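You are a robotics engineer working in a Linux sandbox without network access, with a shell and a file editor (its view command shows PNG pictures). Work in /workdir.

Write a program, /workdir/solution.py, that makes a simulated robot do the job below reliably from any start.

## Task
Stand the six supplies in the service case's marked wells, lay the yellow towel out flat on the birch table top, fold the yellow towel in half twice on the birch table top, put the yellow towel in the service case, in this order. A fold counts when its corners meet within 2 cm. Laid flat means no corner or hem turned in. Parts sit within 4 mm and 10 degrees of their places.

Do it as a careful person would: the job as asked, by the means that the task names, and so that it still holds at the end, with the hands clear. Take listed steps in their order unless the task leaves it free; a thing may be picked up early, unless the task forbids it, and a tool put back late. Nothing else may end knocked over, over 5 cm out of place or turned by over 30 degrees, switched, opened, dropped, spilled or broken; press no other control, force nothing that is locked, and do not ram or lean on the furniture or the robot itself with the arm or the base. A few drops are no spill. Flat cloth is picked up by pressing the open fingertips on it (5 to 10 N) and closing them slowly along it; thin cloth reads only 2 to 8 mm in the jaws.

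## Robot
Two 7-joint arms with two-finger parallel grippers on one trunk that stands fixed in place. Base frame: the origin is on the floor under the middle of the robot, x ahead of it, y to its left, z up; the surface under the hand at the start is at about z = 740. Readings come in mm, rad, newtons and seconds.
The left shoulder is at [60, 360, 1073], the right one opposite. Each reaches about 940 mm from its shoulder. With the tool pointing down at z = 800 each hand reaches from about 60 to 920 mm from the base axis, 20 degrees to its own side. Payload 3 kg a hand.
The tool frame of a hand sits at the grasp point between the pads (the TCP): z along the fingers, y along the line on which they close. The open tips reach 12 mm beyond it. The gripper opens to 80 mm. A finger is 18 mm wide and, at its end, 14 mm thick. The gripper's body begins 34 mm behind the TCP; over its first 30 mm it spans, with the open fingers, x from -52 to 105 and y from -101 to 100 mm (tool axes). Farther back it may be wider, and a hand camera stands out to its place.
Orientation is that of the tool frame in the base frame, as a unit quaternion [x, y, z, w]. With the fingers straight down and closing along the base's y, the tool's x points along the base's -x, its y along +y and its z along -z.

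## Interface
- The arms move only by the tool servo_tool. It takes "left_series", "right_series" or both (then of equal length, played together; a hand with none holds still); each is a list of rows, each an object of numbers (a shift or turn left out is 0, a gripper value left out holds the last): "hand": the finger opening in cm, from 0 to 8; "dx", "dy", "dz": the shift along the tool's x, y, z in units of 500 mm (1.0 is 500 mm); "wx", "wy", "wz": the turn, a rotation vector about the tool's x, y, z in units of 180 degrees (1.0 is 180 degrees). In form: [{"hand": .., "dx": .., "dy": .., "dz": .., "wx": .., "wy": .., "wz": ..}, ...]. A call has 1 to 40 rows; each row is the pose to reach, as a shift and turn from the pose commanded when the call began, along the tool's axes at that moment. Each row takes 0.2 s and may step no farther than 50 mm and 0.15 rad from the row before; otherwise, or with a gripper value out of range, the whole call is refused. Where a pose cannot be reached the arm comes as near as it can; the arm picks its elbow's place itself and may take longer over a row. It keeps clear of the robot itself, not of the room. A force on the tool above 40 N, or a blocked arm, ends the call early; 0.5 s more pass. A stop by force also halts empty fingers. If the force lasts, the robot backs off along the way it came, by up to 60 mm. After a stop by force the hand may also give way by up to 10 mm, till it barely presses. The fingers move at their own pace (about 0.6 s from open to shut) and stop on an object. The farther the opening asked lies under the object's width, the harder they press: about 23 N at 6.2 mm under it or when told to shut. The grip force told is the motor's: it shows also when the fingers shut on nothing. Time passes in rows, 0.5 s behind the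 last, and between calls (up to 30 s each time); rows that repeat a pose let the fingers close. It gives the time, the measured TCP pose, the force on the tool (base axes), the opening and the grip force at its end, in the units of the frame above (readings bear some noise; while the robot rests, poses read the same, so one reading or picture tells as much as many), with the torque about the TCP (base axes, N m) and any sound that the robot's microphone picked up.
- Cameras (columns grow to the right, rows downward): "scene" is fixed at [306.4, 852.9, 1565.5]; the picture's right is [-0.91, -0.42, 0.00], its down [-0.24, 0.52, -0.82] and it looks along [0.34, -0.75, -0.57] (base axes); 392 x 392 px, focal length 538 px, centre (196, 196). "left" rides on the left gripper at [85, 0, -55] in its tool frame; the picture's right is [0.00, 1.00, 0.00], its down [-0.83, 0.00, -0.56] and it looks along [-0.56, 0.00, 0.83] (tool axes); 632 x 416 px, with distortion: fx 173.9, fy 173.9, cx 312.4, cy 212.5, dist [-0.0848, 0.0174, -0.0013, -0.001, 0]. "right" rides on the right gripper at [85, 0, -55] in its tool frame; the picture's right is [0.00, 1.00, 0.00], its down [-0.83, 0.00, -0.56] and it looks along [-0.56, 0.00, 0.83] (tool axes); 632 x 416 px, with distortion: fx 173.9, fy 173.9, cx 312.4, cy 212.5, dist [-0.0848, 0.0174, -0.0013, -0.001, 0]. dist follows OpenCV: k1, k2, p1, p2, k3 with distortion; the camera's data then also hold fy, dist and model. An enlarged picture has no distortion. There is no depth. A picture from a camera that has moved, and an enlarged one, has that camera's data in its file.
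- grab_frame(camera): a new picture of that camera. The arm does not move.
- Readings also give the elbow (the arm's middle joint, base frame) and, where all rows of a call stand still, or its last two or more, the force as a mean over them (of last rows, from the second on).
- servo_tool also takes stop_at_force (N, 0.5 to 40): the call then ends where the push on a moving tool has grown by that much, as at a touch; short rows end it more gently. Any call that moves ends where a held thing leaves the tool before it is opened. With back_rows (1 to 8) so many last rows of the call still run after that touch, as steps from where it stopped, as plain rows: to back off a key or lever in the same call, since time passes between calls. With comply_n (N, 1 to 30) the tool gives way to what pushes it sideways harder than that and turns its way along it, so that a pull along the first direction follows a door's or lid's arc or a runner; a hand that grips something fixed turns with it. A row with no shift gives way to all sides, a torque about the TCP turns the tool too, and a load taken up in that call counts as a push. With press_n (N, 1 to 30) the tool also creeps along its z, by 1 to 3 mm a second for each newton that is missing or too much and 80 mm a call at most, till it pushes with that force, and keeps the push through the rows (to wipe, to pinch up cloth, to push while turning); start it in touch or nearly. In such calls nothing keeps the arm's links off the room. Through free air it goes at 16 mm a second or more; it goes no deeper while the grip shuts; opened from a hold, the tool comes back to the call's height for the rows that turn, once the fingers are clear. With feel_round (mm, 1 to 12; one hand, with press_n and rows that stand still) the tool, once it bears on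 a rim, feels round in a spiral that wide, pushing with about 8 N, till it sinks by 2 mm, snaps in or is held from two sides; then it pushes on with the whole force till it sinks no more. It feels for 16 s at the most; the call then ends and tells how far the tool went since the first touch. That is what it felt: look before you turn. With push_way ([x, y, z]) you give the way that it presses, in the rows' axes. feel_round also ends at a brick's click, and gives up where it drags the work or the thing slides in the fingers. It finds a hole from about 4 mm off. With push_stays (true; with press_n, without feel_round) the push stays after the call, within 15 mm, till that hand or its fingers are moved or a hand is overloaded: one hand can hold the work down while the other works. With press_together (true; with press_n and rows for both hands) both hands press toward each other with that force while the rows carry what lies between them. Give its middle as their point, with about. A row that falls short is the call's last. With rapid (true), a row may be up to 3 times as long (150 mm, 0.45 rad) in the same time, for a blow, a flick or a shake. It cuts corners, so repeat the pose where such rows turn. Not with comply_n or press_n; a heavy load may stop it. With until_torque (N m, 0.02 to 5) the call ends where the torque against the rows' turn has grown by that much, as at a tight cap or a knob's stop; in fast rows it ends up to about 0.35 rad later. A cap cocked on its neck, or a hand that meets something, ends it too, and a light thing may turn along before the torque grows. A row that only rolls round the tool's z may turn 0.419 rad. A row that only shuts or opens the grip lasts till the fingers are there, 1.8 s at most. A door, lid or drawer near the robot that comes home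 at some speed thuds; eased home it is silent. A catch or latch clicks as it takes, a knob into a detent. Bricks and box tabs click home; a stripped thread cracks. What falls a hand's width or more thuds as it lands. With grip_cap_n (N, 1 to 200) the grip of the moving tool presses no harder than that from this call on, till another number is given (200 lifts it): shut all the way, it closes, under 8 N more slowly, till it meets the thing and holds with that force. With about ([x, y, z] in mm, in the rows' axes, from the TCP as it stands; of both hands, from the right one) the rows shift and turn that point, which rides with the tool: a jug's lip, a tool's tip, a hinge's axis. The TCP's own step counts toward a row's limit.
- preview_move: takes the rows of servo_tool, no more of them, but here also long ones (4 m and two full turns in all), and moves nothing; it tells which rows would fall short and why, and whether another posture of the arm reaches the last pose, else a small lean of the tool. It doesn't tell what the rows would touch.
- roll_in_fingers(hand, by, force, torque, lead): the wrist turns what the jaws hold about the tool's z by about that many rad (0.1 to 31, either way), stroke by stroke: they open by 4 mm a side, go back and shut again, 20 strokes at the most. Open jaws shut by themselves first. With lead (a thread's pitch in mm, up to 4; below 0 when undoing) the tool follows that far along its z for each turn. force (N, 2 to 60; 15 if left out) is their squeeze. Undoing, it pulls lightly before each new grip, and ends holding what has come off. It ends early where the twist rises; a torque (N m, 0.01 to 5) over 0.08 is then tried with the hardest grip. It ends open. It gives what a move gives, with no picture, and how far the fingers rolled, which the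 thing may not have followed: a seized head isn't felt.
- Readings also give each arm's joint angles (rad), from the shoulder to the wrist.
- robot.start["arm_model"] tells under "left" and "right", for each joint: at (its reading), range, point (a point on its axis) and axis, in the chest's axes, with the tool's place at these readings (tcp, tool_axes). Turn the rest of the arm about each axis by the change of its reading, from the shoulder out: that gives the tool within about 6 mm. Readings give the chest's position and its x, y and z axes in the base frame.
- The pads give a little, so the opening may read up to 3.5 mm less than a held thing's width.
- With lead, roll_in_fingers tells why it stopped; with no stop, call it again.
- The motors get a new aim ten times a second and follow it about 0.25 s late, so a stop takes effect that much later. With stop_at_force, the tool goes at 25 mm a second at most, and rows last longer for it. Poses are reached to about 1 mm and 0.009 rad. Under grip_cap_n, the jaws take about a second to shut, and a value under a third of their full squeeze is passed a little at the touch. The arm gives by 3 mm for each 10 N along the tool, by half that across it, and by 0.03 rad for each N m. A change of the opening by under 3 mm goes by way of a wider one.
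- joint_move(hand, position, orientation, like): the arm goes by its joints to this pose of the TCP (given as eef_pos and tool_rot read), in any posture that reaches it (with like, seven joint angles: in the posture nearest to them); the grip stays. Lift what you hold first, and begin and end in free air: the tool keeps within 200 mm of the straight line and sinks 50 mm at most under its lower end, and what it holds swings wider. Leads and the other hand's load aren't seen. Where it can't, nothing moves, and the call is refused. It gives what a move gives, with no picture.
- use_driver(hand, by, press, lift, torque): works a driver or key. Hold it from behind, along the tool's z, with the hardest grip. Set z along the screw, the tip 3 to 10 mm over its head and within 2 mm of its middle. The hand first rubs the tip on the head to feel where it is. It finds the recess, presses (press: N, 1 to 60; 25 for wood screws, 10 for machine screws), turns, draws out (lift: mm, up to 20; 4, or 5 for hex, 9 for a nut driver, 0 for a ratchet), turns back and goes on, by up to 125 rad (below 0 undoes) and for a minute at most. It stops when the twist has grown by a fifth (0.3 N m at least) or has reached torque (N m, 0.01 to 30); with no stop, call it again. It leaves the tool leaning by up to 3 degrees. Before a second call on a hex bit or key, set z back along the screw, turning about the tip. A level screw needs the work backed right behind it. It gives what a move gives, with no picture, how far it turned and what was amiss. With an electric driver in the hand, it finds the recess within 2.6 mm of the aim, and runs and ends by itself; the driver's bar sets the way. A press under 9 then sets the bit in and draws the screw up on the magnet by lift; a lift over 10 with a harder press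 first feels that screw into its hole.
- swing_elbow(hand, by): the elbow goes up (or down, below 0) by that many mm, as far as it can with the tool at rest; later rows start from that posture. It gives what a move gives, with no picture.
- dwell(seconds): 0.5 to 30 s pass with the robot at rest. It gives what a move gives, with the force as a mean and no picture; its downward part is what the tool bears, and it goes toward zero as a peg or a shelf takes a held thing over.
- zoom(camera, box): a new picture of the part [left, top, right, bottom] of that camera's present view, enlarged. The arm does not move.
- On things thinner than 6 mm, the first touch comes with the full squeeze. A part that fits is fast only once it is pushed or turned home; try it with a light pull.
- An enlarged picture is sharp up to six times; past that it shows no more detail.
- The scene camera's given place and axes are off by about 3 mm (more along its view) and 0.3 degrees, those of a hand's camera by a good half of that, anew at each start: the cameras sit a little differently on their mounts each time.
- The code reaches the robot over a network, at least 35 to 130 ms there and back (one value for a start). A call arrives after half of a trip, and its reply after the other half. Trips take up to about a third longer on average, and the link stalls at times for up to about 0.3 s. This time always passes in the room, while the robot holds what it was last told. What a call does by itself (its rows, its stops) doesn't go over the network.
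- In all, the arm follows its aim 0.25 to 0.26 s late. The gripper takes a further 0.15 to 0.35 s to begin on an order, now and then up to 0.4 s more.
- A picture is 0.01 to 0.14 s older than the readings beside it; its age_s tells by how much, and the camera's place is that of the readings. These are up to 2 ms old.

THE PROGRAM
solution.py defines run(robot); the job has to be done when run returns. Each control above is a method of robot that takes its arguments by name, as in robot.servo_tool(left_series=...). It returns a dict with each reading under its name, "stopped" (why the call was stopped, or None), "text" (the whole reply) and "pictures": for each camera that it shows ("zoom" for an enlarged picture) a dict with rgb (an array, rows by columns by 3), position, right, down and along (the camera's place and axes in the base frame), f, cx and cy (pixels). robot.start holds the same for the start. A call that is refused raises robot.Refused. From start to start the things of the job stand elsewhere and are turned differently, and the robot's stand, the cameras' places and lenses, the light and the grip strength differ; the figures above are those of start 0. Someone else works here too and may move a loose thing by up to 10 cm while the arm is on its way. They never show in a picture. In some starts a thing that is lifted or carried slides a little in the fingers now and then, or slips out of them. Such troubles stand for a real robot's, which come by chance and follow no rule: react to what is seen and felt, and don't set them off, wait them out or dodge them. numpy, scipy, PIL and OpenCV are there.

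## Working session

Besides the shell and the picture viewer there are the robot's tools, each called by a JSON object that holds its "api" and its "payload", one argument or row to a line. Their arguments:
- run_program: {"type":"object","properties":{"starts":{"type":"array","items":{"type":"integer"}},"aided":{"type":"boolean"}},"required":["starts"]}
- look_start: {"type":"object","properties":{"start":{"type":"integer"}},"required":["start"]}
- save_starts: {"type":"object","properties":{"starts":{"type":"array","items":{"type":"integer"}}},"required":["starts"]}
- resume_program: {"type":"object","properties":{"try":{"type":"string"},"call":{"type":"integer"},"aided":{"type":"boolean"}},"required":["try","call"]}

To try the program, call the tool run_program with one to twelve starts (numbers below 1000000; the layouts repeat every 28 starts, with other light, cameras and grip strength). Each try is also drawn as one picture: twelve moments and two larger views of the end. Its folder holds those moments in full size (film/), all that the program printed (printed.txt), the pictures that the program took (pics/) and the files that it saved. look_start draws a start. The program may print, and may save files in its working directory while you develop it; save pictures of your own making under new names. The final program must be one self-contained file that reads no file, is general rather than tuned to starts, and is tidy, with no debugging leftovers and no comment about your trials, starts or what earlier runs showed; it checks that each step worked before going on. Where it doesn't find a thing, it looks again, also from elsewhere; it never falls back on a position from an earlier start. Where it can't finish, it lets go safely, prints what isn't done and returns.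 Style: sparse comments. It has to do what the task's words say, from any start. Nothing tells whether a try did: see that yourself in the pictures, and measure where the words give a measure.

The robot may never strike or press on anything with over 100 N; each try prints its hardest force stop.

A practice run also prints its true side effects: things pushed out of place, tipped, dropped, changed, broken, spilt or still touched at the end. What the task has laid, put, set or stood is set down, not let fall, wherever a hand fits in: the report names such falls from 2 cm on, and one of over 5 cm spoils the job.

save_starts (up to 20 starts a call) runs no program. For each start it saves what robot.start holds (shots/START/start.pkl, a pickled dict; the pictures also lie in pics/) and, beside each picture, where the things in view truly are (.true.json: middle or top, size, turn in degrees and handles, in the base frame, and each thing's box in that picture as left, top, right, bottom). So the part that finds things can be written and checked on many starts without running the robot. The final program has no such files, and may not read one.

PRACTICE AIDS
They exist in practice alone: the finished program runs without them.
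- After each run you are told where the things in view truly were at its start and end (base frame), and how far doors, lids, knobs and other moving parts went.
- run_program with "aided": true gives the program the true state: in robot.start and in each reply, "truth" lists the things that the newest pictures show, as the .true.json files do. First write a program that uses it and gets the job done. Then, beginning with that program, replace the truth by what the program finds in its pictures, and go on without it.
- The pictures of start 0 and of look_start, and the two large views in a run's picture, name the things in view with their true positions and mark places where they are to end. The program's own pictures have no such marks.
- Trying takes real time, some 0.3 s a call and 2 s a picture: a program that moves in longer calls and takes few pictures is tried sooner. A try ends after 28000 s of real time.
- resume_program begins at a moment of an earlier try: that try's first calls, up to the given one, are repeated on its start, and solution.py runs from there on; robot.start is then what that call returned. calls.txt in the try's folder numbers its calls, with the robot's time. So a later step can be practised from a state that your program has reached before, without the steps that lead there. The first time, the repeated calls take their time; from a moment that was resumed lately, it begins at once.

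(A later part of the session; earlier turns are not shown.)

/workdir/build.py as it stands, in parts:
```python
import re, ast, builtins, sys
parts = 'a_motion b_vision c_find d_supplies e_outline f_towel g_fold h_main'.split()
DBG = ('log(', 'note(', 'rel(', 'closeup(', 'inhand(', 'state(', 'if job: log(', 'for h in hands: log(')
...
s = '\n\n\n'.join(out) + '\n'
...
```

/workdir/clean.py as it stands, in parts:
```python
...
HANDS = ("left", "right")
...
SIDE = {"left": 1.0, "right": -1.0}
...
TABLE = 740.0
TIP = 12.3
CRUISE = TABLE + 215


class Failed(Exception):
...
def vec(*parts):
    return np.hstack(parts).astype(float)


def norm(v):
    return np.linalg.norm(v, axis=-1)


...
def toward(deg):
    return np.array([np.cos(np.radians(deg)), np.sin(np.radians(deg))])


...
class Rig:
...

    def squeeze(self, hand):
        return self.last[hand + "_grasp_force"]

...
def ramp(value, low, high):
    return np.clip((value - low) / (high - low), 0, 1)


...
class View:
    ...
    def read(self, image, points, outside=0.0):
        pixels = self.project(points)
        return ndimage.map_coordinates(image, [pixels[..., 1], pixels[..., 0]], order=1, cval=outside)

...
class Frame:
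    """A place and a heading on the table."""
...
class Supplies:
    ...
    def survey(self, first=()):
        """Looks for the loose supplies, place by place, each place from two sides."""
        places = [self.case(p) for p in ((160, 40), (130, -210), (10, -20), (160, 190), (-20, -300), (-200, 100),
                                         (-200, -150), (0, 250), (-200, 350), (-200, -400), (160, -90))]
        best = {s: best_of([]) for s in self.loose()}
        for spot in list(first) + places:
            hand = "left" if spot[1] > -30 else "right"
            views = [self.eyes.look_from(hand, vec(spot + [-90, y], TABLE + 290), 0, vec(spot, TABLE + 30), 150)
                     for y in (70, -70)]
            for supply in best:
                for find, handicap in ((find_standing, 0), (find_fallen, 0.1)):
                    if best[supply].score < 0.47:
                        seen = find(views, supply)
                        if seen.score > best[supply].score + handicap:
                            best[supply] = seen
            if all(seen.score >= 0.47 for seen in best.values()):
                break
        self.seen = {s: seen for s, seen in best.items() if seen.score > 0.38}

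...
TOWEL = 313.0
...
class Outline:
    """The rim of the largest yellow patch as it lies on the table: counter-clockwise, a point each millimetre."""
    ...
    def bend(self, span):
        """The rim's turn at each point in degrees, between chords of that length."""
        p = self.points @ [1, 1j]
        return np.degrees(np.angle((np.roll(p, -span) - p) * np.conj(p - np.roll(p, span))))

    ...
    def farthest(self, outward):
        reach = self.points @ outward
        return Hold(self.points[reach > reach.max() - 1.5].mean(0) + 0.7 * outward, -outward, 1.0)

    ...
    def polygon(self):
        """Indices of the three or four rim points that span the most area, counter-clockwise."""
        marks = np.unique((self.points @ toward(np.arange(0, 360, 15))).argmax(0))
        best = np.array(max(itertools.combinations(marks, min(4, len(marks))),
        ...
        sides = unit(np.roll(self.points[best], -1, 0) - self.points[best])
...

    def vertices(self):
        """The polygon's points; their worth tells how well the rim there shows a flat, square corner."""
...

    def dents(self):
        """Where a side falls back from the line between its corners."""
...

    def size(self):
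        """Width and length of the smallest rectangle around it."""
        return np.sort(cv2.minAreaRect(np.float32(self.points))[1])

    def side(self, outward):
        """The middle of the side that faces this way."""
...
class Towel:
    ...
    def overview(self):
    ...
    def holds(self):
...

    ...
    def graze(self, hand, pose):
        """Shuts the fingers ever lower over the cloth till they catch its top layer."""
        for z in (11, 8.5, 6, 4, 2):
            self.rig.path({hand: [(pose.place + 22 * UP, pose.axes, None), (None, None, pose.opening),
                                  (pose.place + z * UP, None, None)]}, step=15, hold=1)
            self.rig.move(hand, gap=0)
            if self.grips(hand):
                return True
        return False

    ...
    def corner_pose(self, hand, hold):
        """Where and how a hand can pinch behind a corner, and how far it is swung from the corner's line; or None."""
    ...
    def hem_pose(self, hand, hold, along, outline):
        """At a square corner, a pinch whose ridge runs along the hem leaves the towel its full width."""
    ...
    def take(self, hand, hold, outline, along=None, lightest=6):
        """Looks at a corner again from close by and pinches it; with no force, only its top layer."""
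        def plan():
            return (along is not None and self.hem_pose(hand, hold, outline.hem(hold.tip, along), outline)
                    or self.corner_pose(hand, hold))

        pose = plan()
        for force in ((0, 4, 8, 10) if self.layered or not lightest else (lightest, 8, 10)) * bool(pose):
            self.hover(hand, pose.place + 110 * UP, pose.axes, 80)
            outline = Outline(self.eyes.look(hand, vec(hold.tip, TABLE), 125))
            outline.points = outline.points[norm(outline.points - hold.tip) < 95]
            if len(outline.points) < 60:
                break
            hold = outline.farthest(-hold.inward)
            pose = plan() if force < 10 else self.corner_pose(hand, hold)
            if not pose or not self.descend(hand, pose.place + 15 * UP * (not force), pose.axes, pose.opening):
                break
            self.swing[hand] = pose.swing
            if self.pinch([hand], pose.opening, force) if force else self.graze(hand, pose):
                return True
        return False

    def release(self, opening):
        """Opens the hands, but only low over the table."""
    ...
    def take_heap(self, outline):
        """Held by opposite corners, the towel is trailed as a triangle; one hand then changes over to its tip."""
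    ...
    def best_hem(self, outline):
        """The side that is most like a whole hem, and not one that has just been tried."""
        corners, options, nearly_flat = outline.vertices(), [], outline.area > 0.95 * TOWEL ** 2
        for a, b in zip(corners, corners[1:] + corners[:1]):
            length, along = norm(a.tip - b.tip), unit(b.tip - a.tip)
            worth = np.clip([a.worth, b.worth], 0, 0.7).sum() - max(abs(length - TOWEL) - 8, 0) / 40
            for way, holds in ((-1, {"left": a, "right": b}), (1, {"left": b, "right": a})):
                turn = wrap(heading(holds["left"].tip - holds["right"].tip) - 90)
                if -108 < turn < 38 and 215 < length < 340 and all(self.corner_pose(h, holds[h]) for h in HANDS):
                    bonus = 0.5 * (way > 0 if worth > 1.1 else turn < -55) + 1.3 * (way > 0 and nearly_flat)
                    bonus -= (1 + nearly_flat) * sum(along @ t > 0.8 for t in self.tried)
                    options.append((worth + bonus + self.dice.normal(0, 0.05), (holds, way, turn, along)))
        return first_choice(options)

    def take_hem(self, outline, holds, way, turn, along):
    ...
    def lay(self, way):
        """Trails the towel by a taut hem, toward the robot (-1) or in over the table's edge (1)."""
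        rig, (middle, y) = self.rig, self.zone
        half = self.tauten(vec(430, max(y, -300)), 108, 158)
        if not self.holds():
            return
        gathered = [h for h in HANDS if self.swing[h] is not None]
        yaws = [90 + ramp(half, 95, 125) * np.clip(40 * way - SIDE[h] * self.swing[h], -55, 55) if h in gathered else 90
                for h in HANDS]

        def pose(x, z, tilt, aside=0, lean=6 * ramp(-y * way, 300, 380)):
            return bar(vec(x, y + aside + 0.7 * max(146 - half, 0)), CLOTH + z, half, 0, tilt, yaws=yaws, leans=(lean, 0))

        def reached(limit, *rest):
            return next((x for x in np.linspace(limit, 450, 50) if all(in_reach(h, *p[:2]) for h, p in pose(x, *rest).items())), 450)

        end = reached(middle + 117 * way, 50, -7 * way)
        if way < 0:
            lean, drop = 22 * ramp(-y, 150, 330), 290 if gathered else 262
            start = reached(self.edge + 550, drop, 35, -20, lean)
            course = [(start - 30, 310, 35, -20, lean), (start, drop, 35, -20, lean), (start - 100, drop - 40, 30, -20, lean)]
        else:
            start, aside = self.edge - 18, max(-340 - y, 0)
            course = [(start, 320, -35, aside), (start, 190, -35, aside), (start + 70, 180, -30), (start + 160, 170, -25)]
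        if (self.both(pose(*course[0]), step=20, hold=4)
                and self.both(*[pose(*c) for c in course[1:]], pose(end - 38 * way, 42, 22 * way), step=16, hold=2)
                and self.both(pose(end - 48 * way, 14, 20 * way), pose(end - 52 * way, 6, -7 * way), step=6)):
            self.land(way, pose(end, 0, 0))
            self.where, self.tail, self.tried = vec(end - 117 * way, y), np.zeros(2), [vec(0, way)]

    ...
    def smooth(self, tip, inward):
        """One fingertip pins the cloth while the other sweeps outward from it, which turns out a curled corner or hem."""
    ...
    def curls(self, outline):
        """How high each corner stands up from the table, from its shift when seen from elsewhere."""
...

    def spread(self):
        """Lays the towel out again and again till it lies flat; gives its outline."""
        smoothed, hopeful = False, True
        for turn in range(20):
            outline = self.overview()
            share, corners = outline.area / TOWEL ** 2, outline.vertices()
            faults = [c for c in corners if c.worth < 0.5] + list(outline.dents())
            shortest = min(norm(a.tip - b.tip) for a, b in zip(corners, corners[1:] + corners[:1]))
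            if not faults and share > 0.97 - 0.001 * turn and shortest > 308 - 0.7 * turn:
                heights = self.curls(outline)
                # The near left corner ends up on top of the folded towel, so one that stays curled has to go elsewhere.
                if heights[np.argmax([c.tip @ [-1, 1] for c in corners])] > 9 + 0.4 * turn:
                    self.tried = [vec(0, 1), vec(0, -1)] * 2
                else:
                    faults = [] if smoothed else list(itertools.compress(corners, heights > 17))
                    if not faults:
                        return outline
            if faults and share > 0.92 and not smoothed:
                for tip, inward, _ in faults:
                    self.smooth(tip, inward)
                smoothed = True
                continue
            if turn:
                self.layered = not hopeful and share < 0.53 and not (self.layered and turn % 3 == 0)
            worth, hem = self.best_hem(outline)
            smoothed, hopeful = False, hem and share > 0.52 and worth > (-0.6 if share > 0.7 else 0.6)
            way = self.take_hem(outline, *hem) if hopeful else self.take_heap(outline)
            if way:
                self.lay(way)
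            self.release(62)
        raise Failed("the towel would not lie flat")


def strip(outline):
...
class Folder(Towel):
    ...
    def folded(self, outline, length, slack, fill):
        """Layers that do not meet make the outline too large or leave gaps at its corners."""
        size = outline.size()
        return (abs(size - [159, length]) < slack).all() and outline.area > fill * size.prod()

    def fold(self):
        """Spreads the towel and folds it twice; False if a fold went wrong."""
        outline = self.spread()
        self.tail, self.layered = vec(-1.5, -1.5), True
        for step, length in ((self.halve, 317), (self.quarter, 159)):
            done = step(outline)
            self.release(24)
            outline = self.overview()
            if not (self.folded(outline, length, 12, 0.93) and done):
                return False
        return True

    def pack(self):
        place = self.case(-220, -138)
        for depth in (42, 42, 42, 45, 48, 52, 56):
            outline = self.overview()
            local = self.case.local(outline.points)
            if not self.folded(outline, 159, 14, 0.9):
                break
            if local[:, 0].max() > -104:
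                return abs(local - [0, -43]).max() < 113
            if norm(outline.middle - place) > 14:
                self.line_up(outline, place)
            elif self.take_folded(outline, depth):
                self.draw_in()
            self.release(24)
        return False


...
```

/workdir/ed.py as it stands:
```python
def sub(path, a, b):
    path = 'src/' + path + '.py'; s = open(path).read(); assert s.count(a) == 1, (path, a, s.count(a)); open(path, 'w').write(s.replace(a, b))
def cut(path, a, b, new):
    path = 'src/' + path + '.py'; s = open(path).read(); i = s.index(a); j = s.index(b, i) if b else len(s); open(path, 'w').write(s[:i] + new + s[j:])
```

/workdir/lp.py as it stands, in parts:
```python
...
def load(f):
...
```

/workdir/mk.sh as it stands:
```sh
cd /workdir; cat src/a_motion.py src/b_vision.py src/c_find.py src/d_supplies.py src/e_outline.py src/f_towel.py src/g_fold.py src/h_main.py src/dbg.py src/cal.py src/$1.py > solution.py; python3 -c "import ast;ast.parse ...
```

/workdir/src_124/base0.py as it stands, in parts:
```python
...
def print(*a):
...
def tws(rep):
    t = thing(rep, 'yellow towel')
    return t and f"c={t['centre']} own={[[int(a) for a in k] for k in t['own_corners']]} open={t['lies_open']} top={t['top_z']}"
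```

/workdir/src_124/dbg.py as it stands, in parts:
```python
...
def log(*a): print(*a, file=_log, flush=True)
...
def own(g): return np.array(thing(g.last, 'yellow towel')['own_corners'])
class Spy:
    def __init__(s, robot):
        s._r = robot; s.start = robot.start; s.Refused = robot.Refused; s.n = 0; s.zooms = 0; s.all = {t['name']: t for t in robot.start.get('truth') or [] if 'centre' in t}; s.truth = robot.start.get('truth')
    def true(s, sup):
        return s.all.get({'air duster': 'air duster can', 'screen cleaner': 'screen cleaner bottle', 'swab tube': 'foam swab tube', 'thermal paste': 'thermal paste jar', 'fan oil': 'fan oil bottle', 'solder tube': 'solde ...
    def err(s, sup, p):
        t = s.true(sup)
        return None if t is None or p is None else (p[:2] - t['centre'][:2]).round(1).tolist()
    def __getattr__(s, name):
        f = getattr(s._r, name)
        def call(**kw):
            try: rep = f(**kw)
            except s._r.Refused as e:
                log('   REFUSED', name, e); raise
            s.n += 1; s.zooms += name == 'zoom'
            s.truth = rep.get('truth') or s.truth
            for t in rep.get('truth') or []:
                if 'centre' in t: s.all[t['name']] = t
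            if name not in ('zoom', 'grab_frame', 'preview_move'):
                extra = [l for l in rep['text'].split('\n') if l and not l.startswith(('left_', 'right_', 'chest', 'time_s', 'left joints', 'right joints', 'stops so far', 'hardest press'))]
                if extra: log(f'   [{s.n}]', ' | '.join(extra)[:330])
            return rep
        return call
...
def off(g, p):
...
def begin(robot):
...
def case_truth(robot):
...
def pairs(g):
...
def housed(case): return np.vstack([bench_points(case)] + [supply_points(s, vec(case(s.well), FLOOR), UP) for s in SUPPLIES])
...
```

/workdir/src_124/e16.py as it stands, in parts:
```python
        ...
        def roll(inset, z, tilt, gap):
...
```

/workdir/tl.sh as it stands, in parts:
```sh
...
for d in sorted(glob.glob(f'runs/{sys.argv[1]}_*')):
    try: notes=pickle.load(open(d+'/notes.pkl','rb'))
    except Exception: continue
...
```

```bash
cd /workdir && cat > t.py <<'EOF'
import pickle, glob, numpy as np
exec(open('clean.py').read())
rows=[]
for d in sorted(glob.glob('runs/119_*') + glob.glob('runs/122_*') + glob.glob('runs/100_*') + glob.glob('runs/083_*')+ glob.glob('runs/08[012]_*')):
    try: N = pickle.load(open(d + '/notes.pkl', 'rb'))
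    except Exception: continue
    for i, (z, pts, t) in enumerate(N):
        o = Outline.__new__(Outline); o.points = pts; o.area = cv2.contourArea(np.float32(pts))
        if o.area / TOWEL ** 2 < 0.965: continue
        m = o.polygon(); n=len(pts)
        if len(m) < 4: continue
        K = np.array(t['own_corners'])
        near, wide = ndimage.maximum_filter1d(o.bend(12), 7, mode="wrap"), o.bend(35)
        inner = norm(pts[(m - 28) % n] - pts[(np.roll(m, -1) + 28) % n]); ch = norm(pts[m] - pts[np.roll(m, -1)])
        for j,(k, c) in enumerate(zip(m, o.vertices())):
            dd = norm(K[:, :2] - c.tip); q = dd.argmin()
            if c.worth < 0.62 or dd.min() > 10: rows.append((round(float(c.worth), 2), d[5:].replace('_start', ':'), f'c{q}', int(dd.min()), int(K[q, 2] - 741), int(near[k]), int(wide[k]), int(min(ch[j],ch[j-1])), int(inner.min())))
for r in sorted(rows): print(*r, end=' | ')
EOF
python3 t.py
```

```text
-0.57 083:0 c0 41 0 31 37 275 291 | -0.07 122:6 c1 11 23 38 59 302 312 | -0.03 122:9 c1 29 0 57 55 283 301 | -0.02 100:3 c1 11 19 41 65 300 311 | -0.0 119:4 c1 13 0 53 55 298 307 | 0.01 083:12 c1 17 0 52 56 295 311 | 0.03 083:14 c1 15 10 57 57 286 304 | 0.06 083:12 c1 17 0 46 57 296 308 | 0.07 119:4 c1 13 0 57 58 297 308 | 0.13 122:9 c1 29 1 61 60 283 299 | 0.17 119:13 c1 14 0 66 61 287 302 | 0.22 083:14 c1 12 20 51 73 286 296 | 0.26 083:14 c1 9 20 53 70 300 311 | 0.29 122:6 c1 12 23 64 65 286 295 | 0.3 122:12 c3 2 0 55 68 305 312 | 0.31 122:7 c1 3 9 81 66 300 301 | 0.33 083:12 c1 2 0 56 78 308 313 | 0.34 122:9 c1 1 0 67 66 308 310 | 0.37 083:14 c2 2 0 58 81 286 304 | 0.41 100:0 c1 0 0 60 70 305 310 | 0.41 100:2 c2 4 0 60 76 300 307 | 0.41 122:7 c1 8 15 60 79 302 307 | 0.46 100:2 c2 4 0 62 82 302 307 | 0.47 122:5 c3 1 0 62 79 306 310 | 0.49 122:12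 c3 2 0 63 82 310 312 | 0.51 083:14 c1 4 0 69 72 306 311 | 0.51 083:14 c2 3 0 64 85 300 311 | 0.53 083:14 c2 3 0 65 84 286 296 | 0.54 119:1 c1 3 0 65 76 309 313 | 0.54 119:8 c1 5 0 65 76 308 300 | 0.56 122:12 c3 2 0 66 82 307 311 | 0.58 122:12 c2 1 0 67 82 307 312 | 0.58 122:6 c0 1 0 67 77 303 311 | 0.6 100:3 c1 5 16 68 87 306 308 | 0.61 122:7 c1 9 17 68 85 306 310 | 0.61 122:7 c2 3 0 68 81 306 310 | 
```

```bash
cd /workdir && cat > t.py <<'EOF'
from ed import *
sub('e_outline', '''    def size(self):''', '''    def narrowest(self, depth):
        """The shortest line that runs this far behind a side."""
        marks = self.polygon()
        return norm(np.roll(self.points, depth, 0)[marks] - np.roll(self.points, -depth, 0)[np.roll(marks, -1)]).min()

    def size(self):''')
sub('a_motion', '''    def squeeze(self, hand):''', '''    def lateness(self):
        """The share of the allotted time that has passed."""
        return self.last["time_s"] / ALLOTTED

    def squeeze(self, hand):''')
sub('a_motion', 'CRUISE = TABLE + 215\n', 'CRUISE = TABLE + 215\nALLOTTED = 2400\n')
cut('f_towel', '    def spread(self):', None, '''    def spread(self):
        """Lays the towel out again and again till it lies flat; gives its outline."""
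        smoothed, hopeful = False, True
        for turn in itertools.count():
            outline = self.overview()
            share, corners, lenience = outline.area / TOWEL ** 2, outline.vertices(), min(turn, 12) / 2
            faults = [c for c in corners if c.worth < (0.33 if smoothed else 0.5)] + list(outline.dents())
            log('  worth', [(off(self.rig, c.tip), round(float(c.worth), 1)) for c in corners], len(faults), round(outline.narrowest(0)), round(outline.narrowest(28)))
            if not faults and share > 0.975 and outline.narrowest(0) > 300 and outline.narrowest(28) > 309 - lenience:
                heights = self.curls(outline)
                # The near left corner ends up on top of the folded towel, so one that stays curled has to go elsewhere.
                if heights[np.argmax([c.tip @ [-1, 1] for c in corners])] > 9 + lenience:
                    self.tried = [vec(0, 1), vec(0, -1)] * 2
                else:
                    faults = [] if smoothed else list(itertools.compress(corners, heights > 17))
                    if not faults:
                        return outline
            if faults and share > 0.96 and not smoothed:
                for tip, inward, _ in faults:
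                    self.smooth(tip, inward)
                smoothed = True
                continue
            if self.rig.lateness() > 1:
                raise Failed("the time ran out")
            if turn:
                self.layered = not hopeful and share < 0.53 and not (self.layered and turn % 3 == 0)
            worth, hem = self.best_hem(outline)
            smoothed, hopeful = False, hem and share > 0.52 and worth > (-0.6 if share > 0.7 else 0.6)
            way = self.take_hem(outline, *hem) if hopeful else self.take_heap(outline)
            if way:
                self.lay(way)
            self.release(62)
''')
sub('f_towel', '''                    bonus -= (1 + nearly_flat) * sum(along @ t > 0.8 for t in self.tried)
''', '''                    bonus -= (1 + nearly_flat) * sum(along @ t > 0.8 for t in self.tried)
                    if not all(self.hem_pose(h, holds[h], toward(turn - 90 * SIDE[h]), outline) for h in HANDS):
                        bonus -= 0.6 * (worth > 1.1) + 1.4 * nearly_flat
''')
sub('f_towel', '''            hold = outline.farthest(-hold.inward)
            log('  seen', hold.tip.round(), off(self.rig, hold.tip))
            pose = plan() if force < 10 else self.corner_pose(hand, hold)
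''', '''            before, hold = hold, outline.farthest(-hold.inward)
            log('  seen', hold.tip.round(), off(self.rig, hold.tip))
            pose = (plan() if force < 10 else self.corner_pose(hand, hold)) or norm(hold.tip - before.tip) < 8 and pose
''')
sub('f_towel', 'for z in (11, 8.5, 6, 4, 2):', 'for z in (19, 15) * self.layered + (11, 8.5, 6, 4, 2):')
sub('f_towel', "rig, (middle, y) = self.rig, self.zone", "middle, y = self.zone")
sub('f_towel', "self.layered = not hopeful and share < 0.53 and not (self.layered and turn % 3 == 0)", "self.layered = share < 0.53 and not (hopeful or self.layered and turn % 3 == 0)")
cut('g_fold', "        for step, length in ((self.halve", "    def pack(", '''        for step, length, slack, fill in ((self.halve, 317, 12, 0.93), (self.quarter, 159, 9, 0.95)):
            done = step(outline)
            self.release(24)
            outline = self.overview()
            if not (self.folded(outline, length, slack, fill) and done):
                return False
        return True

''')
cut('g_fold', "        size = outline.size()", "    def fold(", '''        size, lenience = outline.size(), ramp(self.rig.lateness(), 0.6, 0.9)
        log(' folded?', size.round(1), round(outline.area / size.prod(), 3), pairs(self.rig))
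        return (abs(size - [159, length]) < slack + 4 * lenience).all() and outline.area > (fill - 0.03 * lenience) * size.prod()

''')
sub('d_supplies', '''        for spot in list(first) + places:
            hand =''', '''        for spot in list(first) + places:
            if all(seen.score >= 0.47 for seen in best.values()):
                break
            hand =''')
sub('d_supplies', '''                            best[supply] = seen
            if all(seen.score >= 0.47 for seen in best.values()):
                break
''', '''                            best[supply] = seen
''')
sub('dbg', "            s.n += 1; s.zooms", "            if rep.get('time_s', 0) > LIMIT[0]: raise SystemError('limit')\n            s.n += 1; s.zooms")
sub('dbg', "class Spy:", "LIMIT = [1e9]\nclass Spy:")
EOF
python3 t.py
cat > src/e11.py <<'EOF'
def run(robot):
    robot, g, e = begin(robot)
    case = Frame(case_truth(robot), 0)
    T = Folder(g, e, case, housed(case)); LIMIT[0] = 900
    try:
        for _ in range(5):
            if T.fold() and T.pack(): log('PACKED', g.last['time_s'])
    except (Failed, SystemError) as f: log(f)
EOF
python3 build.py clean.py | head -4; sh mk.sh e11
```

```text
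undefined {'trouble'}
unused defs []
long 643 133
long 785 144
```

```bash
cd /workdir && python3 -c "
from ed import *
sub('f_towel','share > 0.96 and not smoothed','share > 0.92 and not smoothed')" && sh mk.sh e11
```

```text
(no output)
```

{"api": "run_program", "payload": {
  "starts": [0,1,3,14,16,17],
  "aided": true
}}

```text
start 0: the program ran to its end; ended at 903 s after 444 calls; force stops 0; side effects: call towel is still touched; picture: runs/125_start0/film.png
truly, at the start (base frame, mm): air duster can middle [828.0, 158.0, 789.0], turned -57.0 degrees; screen cleaner bottle middle [848.0, -76.0, 781.0], turned 119.0 degrees; foam swab tube middle [849.0, 237.0, 782.0], turned -38.0 degrees; thermal paste jar middle [776.0, -109.0, 763.0], turned -56.0 degrees; fan oil bottle middle [833.0, -10.0, 773.0], turned 117.0 degrees; solder coil tube middle [869.0, 47.0, 776.0], turned 113.0 degrees; yellow towel middle [671.0, -217.0, 762.0], its own corners [[778.0, -180.0, 751.0], [730.0, -235.0, 741.0], [642.0, -309.0, 751.0], [615.0, -114.0, 741.0]], 19% lying open; birch table top top [711.0, 15.0, 740.0], turned 90.0 degrees; service case top [671.0, 47.0, 747.0], turned 90.0 degrees; tube amplifier chassis middle [691.0, 565.0, 799.0], turned -90.0 degrees; preamp tube middle [699.0, 777.0, 782.0], turned -10.0 degrees; blue t-shirt middle [556.0, -604.0, 781.0], its own corners (two of the hem, then the upper outer ends) [[420.0, -560.0, 742.0], [556.0, -586.0, 741.0], [470.0, -680.0, 743.0], [486.0, -525.0, 741.0]], the middle of its top edge [695.0, -612.0, 749.0], 13% lying open
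truly, at the end (base frame, mm): air duster can middle [828.0, 158.0, 789.0], turned -57.0 degrees; screen cleaner bottle middle [848.0, -76.0, 781.0], turned 119.0 degrees; foam swab tube middle [849.0, 237.0, 782.0], turned -38.0 degrees; thermal paste jar middle [776.0, -109.0, 763.0], turned -56.0 degrees; fan oil bottle middle [833.0, -10.0, 773.0], turned 117.0 degrees; solder coil tube middle [869.0, 47.0, 776.0], turned 113.0 degrees; yellow towel middle [469.0, -60.0, 752.0], its own corners [[396.0, 114.0, 741.0], [471.0, -60.0, 742.0], [451.0, -280.0, 750.0], [491.0, -20.0, 741.0]], 34% lying open; birch table top top [711.0, 15.0, 740.0], turned 90.0 degrees; service case top [671.0, 47.0, 747.0], turned 90.0 degrees; service case middle [671.0, 90.0, 756.0], turned -90.0 degrees; amplifier knob middle [621.0, 305.0, 749.0], turned -65.0 degrees; amplifier knob middle [677.0, 305.0, 749.0], turned -110.0 degrees; amplifier knob middle [621.0, 365.0, 749.0], turned -130.0 degrees; blue t-shirt middle [556.0, -604.0, 781.0], its own corners (two of the hem, then the upper outer ends) [[420.0, -560.0, 742.0], [556.0, -586.0, 741.0], [470.0, -680.0, 743.0], [486.0, -525.0, 741.0]], the middle of its top edge [695.0, -612.0, 749.0], 13% lying open; fuse cap middle [733.0, 305.0, 753.0], turned -90.0 degrees; amplifier knob middle [677.0, 365.0, 749.0], turned -30.0 degrees

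start 1: the program ran to its end; ended at 901 s after 419 calls; force stops 0; side effects: call towel is still touched; picture: runs/125_start1/film.png
truly, at the start (base frame, mm): air duster can middle [819.0, 12.0, 789.0], turned -53.0 degrees; screen cleaner bottle middle [790.0, -180.0, 781.0], turned 74.0 degrees; foam swab tube middle [765.0, 86.0, 782.0], turned -42.0 degrees; thermal paste jar middle [769.0, -75.0, 763.0], turned 136.0 degrees; fan oil bottle middle [810.0, -236.0, 773.0], turned -70.0 degrees; solder coil tube middle [829.0, -76.0, 776.0], turned -100.0 degrees; yellow towel middle [598.0, -334.0, 763.0], its own corners [[678.0, -277.0, 741.0], [652.0, -369.0, 741.0], [542.0, -382.0, 756.0], [547.0, -207.0, 741.0]], 22% lying open; birch table top top [661.0, -135.0, 740.0], turned 90.0 degrees; service case top [621.0, -103.0, 747.0], turned 90.0 degrees; service case middle [621.0, -60.0, 756.0], turned -90.0 degrees; amplifier knob middle [571.0, 155.0, 749.0], turned -65.0 degrees; amplifier knob middle [627.0, 155.0, 749.0], turned -110.0 degrees; fuse cap middle [683.0, 155.0, 753.0], turned -90.0 degrees; amplifier knob middle [571.0, 215.0, 749.0], turned -130.0 degrees; tube shield middle [739.0, 155.0, 771.0], turned -90.0 degrees; amplifier knob middle [627.0, 215.0, 749.0], turned -30.0 degrees
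truly, at the end (base frame, mm): air duster can middle [819.0, 12.0, 789.0], turned -53.0 degrees; screen cleaner bottle middle [790.0, -180.0, 781.0], turned 74.0 degrees; foam swab tube middle [765.0, 86.0, 782.0], turned -42.0 degrees; thermal paste jar middle [769.0, -75.0, 763.0], turned 136.0 degrees; fan oil bottle middle [810.0, -236.0, 773.0], turned -70.0 degrees; solder coil tube middle [829.0, -76.0, 776.0], turned -100.0 degrees; yellow towel middle [412.0, -46.0, 750.0], its own corners [[256.0, -38.0, 745.0], [442.0, 100.0, 741.0], [304.0, -29.0, 744.0], [424.0, -231.0, 761.0]], 42% lying open; birch table top top [661.0, -135.0, 740.0], turned 90.0 degrees; service case top [623.0, -103.0, 747.0], turned 90.0 degrees; amplifier knob middle [571.0, 155.0, 749.0], turned -65.0 degrees; amplifier knob middle [571.0, 215.0, 749.0], turned -130.0 degrees; amplifier knob middle [627.0, 155.0, 749.0], turned -110.0 degrees; service case middle [623.0, -60.0, 756.0], turned -90.0 degrees; amplifier knob middle [627.0, 215.0, 749.0], turned -30.0 degrees; fuse cap middle [683.0, 155.0, 753.0], turned -90.0 degrees; amplifier knob middle [683.0, 215.0, 749.0], turned -80.0 degrees

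start 3: the program ran to its end; ended at 905 s after 427 calls; force stops 0; side effects: call towel is still touched; picture: runs/125_start3/film.png
truly, at the start (base frame, mm): air duster can middle [809.0, 240.0, 789.0], turned -155.0 degrees; screen cleaner bottle middle [820.0, 2.0, 781.0], turned 170.0 degrees; foam swab tube middle [793.0, 318.0, 782.0], turned -17.0 degrees; thermal paste jar middle [778.0, 113.0, 763.0], turned -98.0 degrees; fan oil bottle middle [739.0, -26.0, 773.0], turned 1.0 degrees; solder coil tube middle [786.0, 182.0, 776.0], turned 40.0 degrees; yellow towel middle [585.0, -127.0, 759.0], its own corners [[707.0, -152.0, 744.0], [634.0, -182.0, 741.0], [528.0, -202.0, 742.0], [582.0, 13.0, 741.0]], 31% lying open; birch table top top [661.0, 115.0, 740.0], turned 90.0 degrees; service case top [621.0, 147.0, 747.0], turned 90.0 degrees; service case middle [621.0, 190.0, 756.0], turned -90.0 degrees; amplifier knob middle [571.0, 405.0, 749.0], turned -65.0 degrees; amplifier knob middle [627.0, 405.0, 749.0], turned -110.0 degrees; blue t-shirt middle [506.0, -504.0, 781.0], its own corners (two of the hem, then the upper outer ends) [[370.0, -460.0, 742.0], [506.0, -486.0, 741.0], [420.0, -580.0, 743.0], [436.0, -425.0, 741.0]], the middle of its top edge [645.0, -512.0, 749.0], 13% lying open; amplifier knob middle [571.0, 465.0, 749.0], turned -130.0 degrees; fuse cap middle [683.0, 405.0, 753.0], turned -90.0 degrees; amplifier knob middle [627.0, 465.0, 749.0], turned -30.0 degrees
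truly, at the end (base frame, mm): air duster can middle [809.0, 240.0, 789.0], turned -155.0 degrees; screen cleaner bottle middle [820.0, 2.0, 781.0], turned 170.0 degrees; foam swab tube middle [793.0, 318.0, 782.0], turned -17.0 degrees; thermal paste jar middle [778.0, 113.0, 763.0], turned -98.0 degrees; fan oil bottle middle [739.0, -26.0, 773.0], turned 1.0 degrees; solder coil tube middle [786.0, 182.0, 776.0], turned 40.0 degrees; yellow towel middle [503.0, -143.0, 754.0], its own corners [[647.0, -297.0, 741.0], [649.0, 3.0, 741.0], [395.0, 11.0, 792.0], [382.0, -297.0, 773.0]], 82% lying open; birch table top top [661.0, 115.0, 740.0], turned 90.0 degrees; service case top [621.0, 147.0, 747.0], turned 90.0 degrees; blue t-shirt middle [506.0, -504.0, 781.0], its own corners (two of the hem, then the upper outer ends) [[370.0, -460.0, 742.0], [506.0, -486.0, 741.0], [420.0, -580.0, 743.0], [436.0, -425.0, 741.0]], the middle of its top edge [645.0, -512.0, 749.0], 13% lying open; service case middle [621.0, 190.0, 756.0], turned -90.0 degrees; amplifier knob middle [571.0, 405.0, 749.0], turned -65.0 degrees

start 14: the program ran to its end; ended at 901 s after 407 calls; force stops 2, the hardest at 40 N; side effects: call towel is still touched; picture: runs/125_start14/film.png
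truly, at the start (base frame, mm): air duster can middle [766.0, 233.0, 789.0], turned -118.0 degrees; screen cleaner bottle middle [812.0, 3.0, 781.0], turned 73.0 degrees; foam swab tube middle [786.0, 292.0, 782.0], turned -17.0 degrees; thermal paste jar middle [653.0, 50.0, 763.0], turned 178.0 degrees; fan oil bottle middle [819.0, 344.0, 773.0], turned 86.0 degrees; solder coil tube middle [821.0, 173.0, 776.0], turned -136.0 degrees; yellow towel middle [613.0, -76.0, 764.0], its own corners [[715.0, -77.0, 750.0], [656.0, -123.0, 741.0], [540.0, -120.0, 743.0], [599.0, 40.0, 741.0]], 20% lying open; birch table top top [661.0, 165.0, 740.0], turned 90.0 degrees; service case top [621.0, 197.0, 747.0], turned 90.0 degrees; blue t-shirt middle [506.0, -454.0, 781.0], its own corners (two of the hem, then the upper outer ends) [[370.0, -410.0, 742.0], [506.0, -436.0, 741.0], [420.0, -530.0, 743.0], [436.0, -375.0, 741.0]], the middle of its top edge [645.0, -462.0, 749.0], 13% lying open; tube amplifier chassis middle [641.0, 715.0, 799.0], turned -90.0 degrees; amplifier knob middle [571.0, 515.0, 749.0], turned -130.0 degrees
truly, at the end (base frame, mm): air duster can middle [766.0, 233.0, 789.0], turned -118.0 degrees; screen cleaner bottle middle [812.0, 3.0, 781.0], turned 73.0 degrees; foam swab tube middle [786.0, 292.0, 782.0], turned -17.0 degrees; thermal paste jar middle [722.0, 59.0, 763.0], turned 178.0 degrees; fan oil bottle middle [819.0, 344.0, 773.0], turned 86.0 degrees; solder coil tube middle [821.0, 173.0, 776.0], turned -136.0 degrees; yellow towel middle [627.0, 184.0, 751.0], its own corners [[555.0, 106.0, 760.0], [559.0, 103.0, 759.0], [561.0, 100.0, 748.0], [569.0, 108.0, 768.0]], 26% lying open; birch table top top [661.0, 165.0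, 740.0], turned 90.0 degrees; service case top [621.0, 197.0, 747.0], turned 90.0 degrees; service case middle [621.0, 240.0, 756.0], turned -90.0 degrees; amplifier knob middle [571.0, 455.0, 749.0], turned -65.0 degrees; amplifier knob middle [627.0, 455.0, 749.0], turned -110.0 degrees; fuse cap middle [683.0, 455.0, 753.0], turned -90.0 degrees; amplifier knob middle [571.0, 515.0, 749.0], turned -130.0 degrees; tube shield middle [739.0, 455.0, 771.0], turned -90.0 degrees; amplifier knob middle [627.0, 515.0, 749.0], turned -30.0 degrees

start 16: the program ran to its end; ended at 904 s after 423 calls; force stops 2, the hardest at 40 N; side effects: call towel is still touched; picture: runs/125_start16/film.png
truly, at the start (base frame, mm): air duster can middle [814.0, 136.0, 789.0], turned -137.0 degrees; screen cleaner bottle middle [814.0, 12.0, 781.0], turned -24.0 degrees; foam swab tube middle [778.0, 296.0, 782.0], turned -46.0 degrees; thermal paste jar middle [766.0, 68.0, 763.0], turned -135.0 degrees; fan oil bottle middle [754.0, 150.0, 773.0], turned -108.0 degrees; solder coil tube middle [800.0, 195.0, 776.0], turned 163.0 degrees; yellow towel middle [609.0, -172.0, 759.0], its own corners [[714.0, -105.0, 745.0], [680.0, -180.0, 741.0], [584.0, -251.0, 741.0], [533.0, -77.0, 741.0]], 27% lying open; birch table top top [661.0, 65.0, 740.0], turned 90.0 degrees; service case top [621.0, 97.0, 747.0], turned 90.0 degrees; amplifier knob middle [571.0, 355.0, 749.0], turned -65.0 degrees; service case middle [621.0, 140.0, 756.0], turned -90.0 degrees; amplifier knob middle [627.0, 355.0, 749.0], turned -110.0 degrees; amplifier knob middle [571.0, 415.0, 749.0], turned -130.0 degrees; fuse cap middle [683.0, 355.0, 753.0], turned -90.0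 degrees; amplifier knob middle [627.0, 415.0, 749.0], turned -30.0 degrees; blue t-shirt middle [506.0, -554.0, 781.0], its own corners (two of the hem, then the upper outer ends) [[370.0, -510.0, 742.0], [506.0, -536.0, 741.0], [420.0, -630.0, 743.0], [436.0, -475.0, 741.0]], the middle of its top edge [645.0, -562.0, 749.0], 13% lying open
truly, at the end (base frame, mm): air duster can middle [814.0, 136.0, 789.0], turned -137.0 degrees; screen cleaner bottle middle [814.0, 12.0, 781.0], turned -24.0 degrees; foam swab tube middle [778.0, 296.0, 782.0], turned -46.0 degrees; thermal paste jar middle [766.0, 68.0, 763.0], turned -135.0 degrees; fan oil bottle middle [754.0, 150.0, 773.0], turned -108.0 degrees; solder coil tube middle [800.0, 195.0, 776.0], turned 163.0 degrees; yellow towel middle [434.0, -133.0, 755.0], its own corners [[369.0, -156.0, 741.0], [384.0, -73.0, 746.0], [487.0, 49.0, 741.0], [386.0, -108.0, 741.0]], 24% lying open; birch table top top [661.0, 65.0, 740.0], turned 90.0 degrees; service case top [620.0, 98.0, 747.0], turned 90.0 degrees; blue t-shirt middle [506.0, -554.0, 781.0], its own corners (two of the hem, then the upper outer ends) [[370.0, -510.0, 742.0], [506.0, -536.0, 741.0], [420.0, -630.0, 743.0], [436.0, -475.0, 741.0]], the middle of its top edge [645.0, -562.0, 749.0], 13% lying open; tube amplifier chassis middle [641.0, 615.0, 799.0], turned -90.0 degrees; amplifier knob middle [571.0, 415.0, 749.0], turned -130.0 degrees; amplifier knob middle [571.0, 355.0, 749.0], turned -65.0 degrees; amplifier knob middle [627.0, 415.0, 749.0], turned -30.0 degrees; amplifier knob middle [627.0, 355.0, 749.0], turned -110.0 degrees; amplifier knob middle [683.0, 415.0, 749.0], turned -80.0 degrees

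start 17: the program ran to its end; ended at 900 s after 410 calls; force stops 3, the hardest at 40 N; side effects: none; picture: runs/125_start17/film.png
truly, at the start (base frame, mm): air duster can middle [778.0, 57.0, 789.0], turned 130.0 degrees; screen cleaner bottle middle [764.0, -19.0, 781.0], turned 105.0 degrees; foam swab tube middle [800.0, 178.0, 782.0], turned -36.0 degrees; thermal paste jar middle [786.0, -229.0, 763.0], turned 113.0 degrees; fan oil bottle middle [784.0, 117.0, 773.0], turned -12.0 degrees; solder coil tube middle [812.0, -78.0, 776.0], turned 100.0 degrees; yellow towel middle [605.0, -268.0, 765.0], its own corners [[706.0, -285.0, 746.0], [654.0, -324.0, 741.0], [537.0, -333.0, 760.0], [593.0, -145.0, 741.0]], 20% lying open; birch table top top [661.0, -35.0, 740.0], turned 90.0 degrees; service case top [621.0, -3.0, 747.0], turned 90.0 degrees; tube shield middle [739.0, 255.0, 771.0], turned -90.0 degrees; fuse cap middle [683.0, 255.0, 753.0], turned -90.0 degrees; amplifier knob middle [627.0, 255.0, 749.0], turned -110.0 degrees; amplifier knob middle [571.0, 255.0, 749.0], turned -65.0 degrees; tube shield middle [795.0, 255.0, 771.0], turned -90.0 degrees; amplifier knob middle [627.0, 315.0, 749.0], turned -30.0 degrees; service case middle [621.0, 40.0, 756.0], turned -90.0 degrees
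truly, at the end (base frame, mm): air duster can middle [778.0, 57.0, 789.0], turned 130.0 degrees; screen cleaner bottle middle [764.0, -19.0, 781.0], turned 105.0 degrees; foam swab tube middle [800.0, 178.0, 782.0], turned -36.0 degrees; thermal paste jar middle [786.0, -229.0, 763.0], turned 113.0 degrees; fan oil bottle middle [784.0, 117.0, 773.0], turned -12.0 degrees; solder coil tube middle [812.0, -78.0, 776.0], turned 100.0 degrees; yellow towel middle [479.0, -294.0, 742.0], its own corners [[317.0, -143.0, 741.0], [328.0, -456.0, 741.0], [640.0, -449.0, 741.0], [627.0, -139.0, 749.0]], 99% lying open; birch table top top [661.0, -35.0, 740.0], turned 90.0 degrees; service case top [621.0, -3.0, 747.0], turned 90.0 degrees; blue t-shirt middle [506.0, -654.0, 781.0], its own corners (two of the hem, then the upper outer ends) [[370.0, -610.0, 742.0], [506.0, -636.0, 741.0], [420.0, -730.0, 743.0], [436.0, -575.0, 741.0]], the middle of its top edge [645.0, -662.0, 749.0], 13% lying open; service case middle [621.0, 40.0, 756.0], turned -90.0 degrees
```

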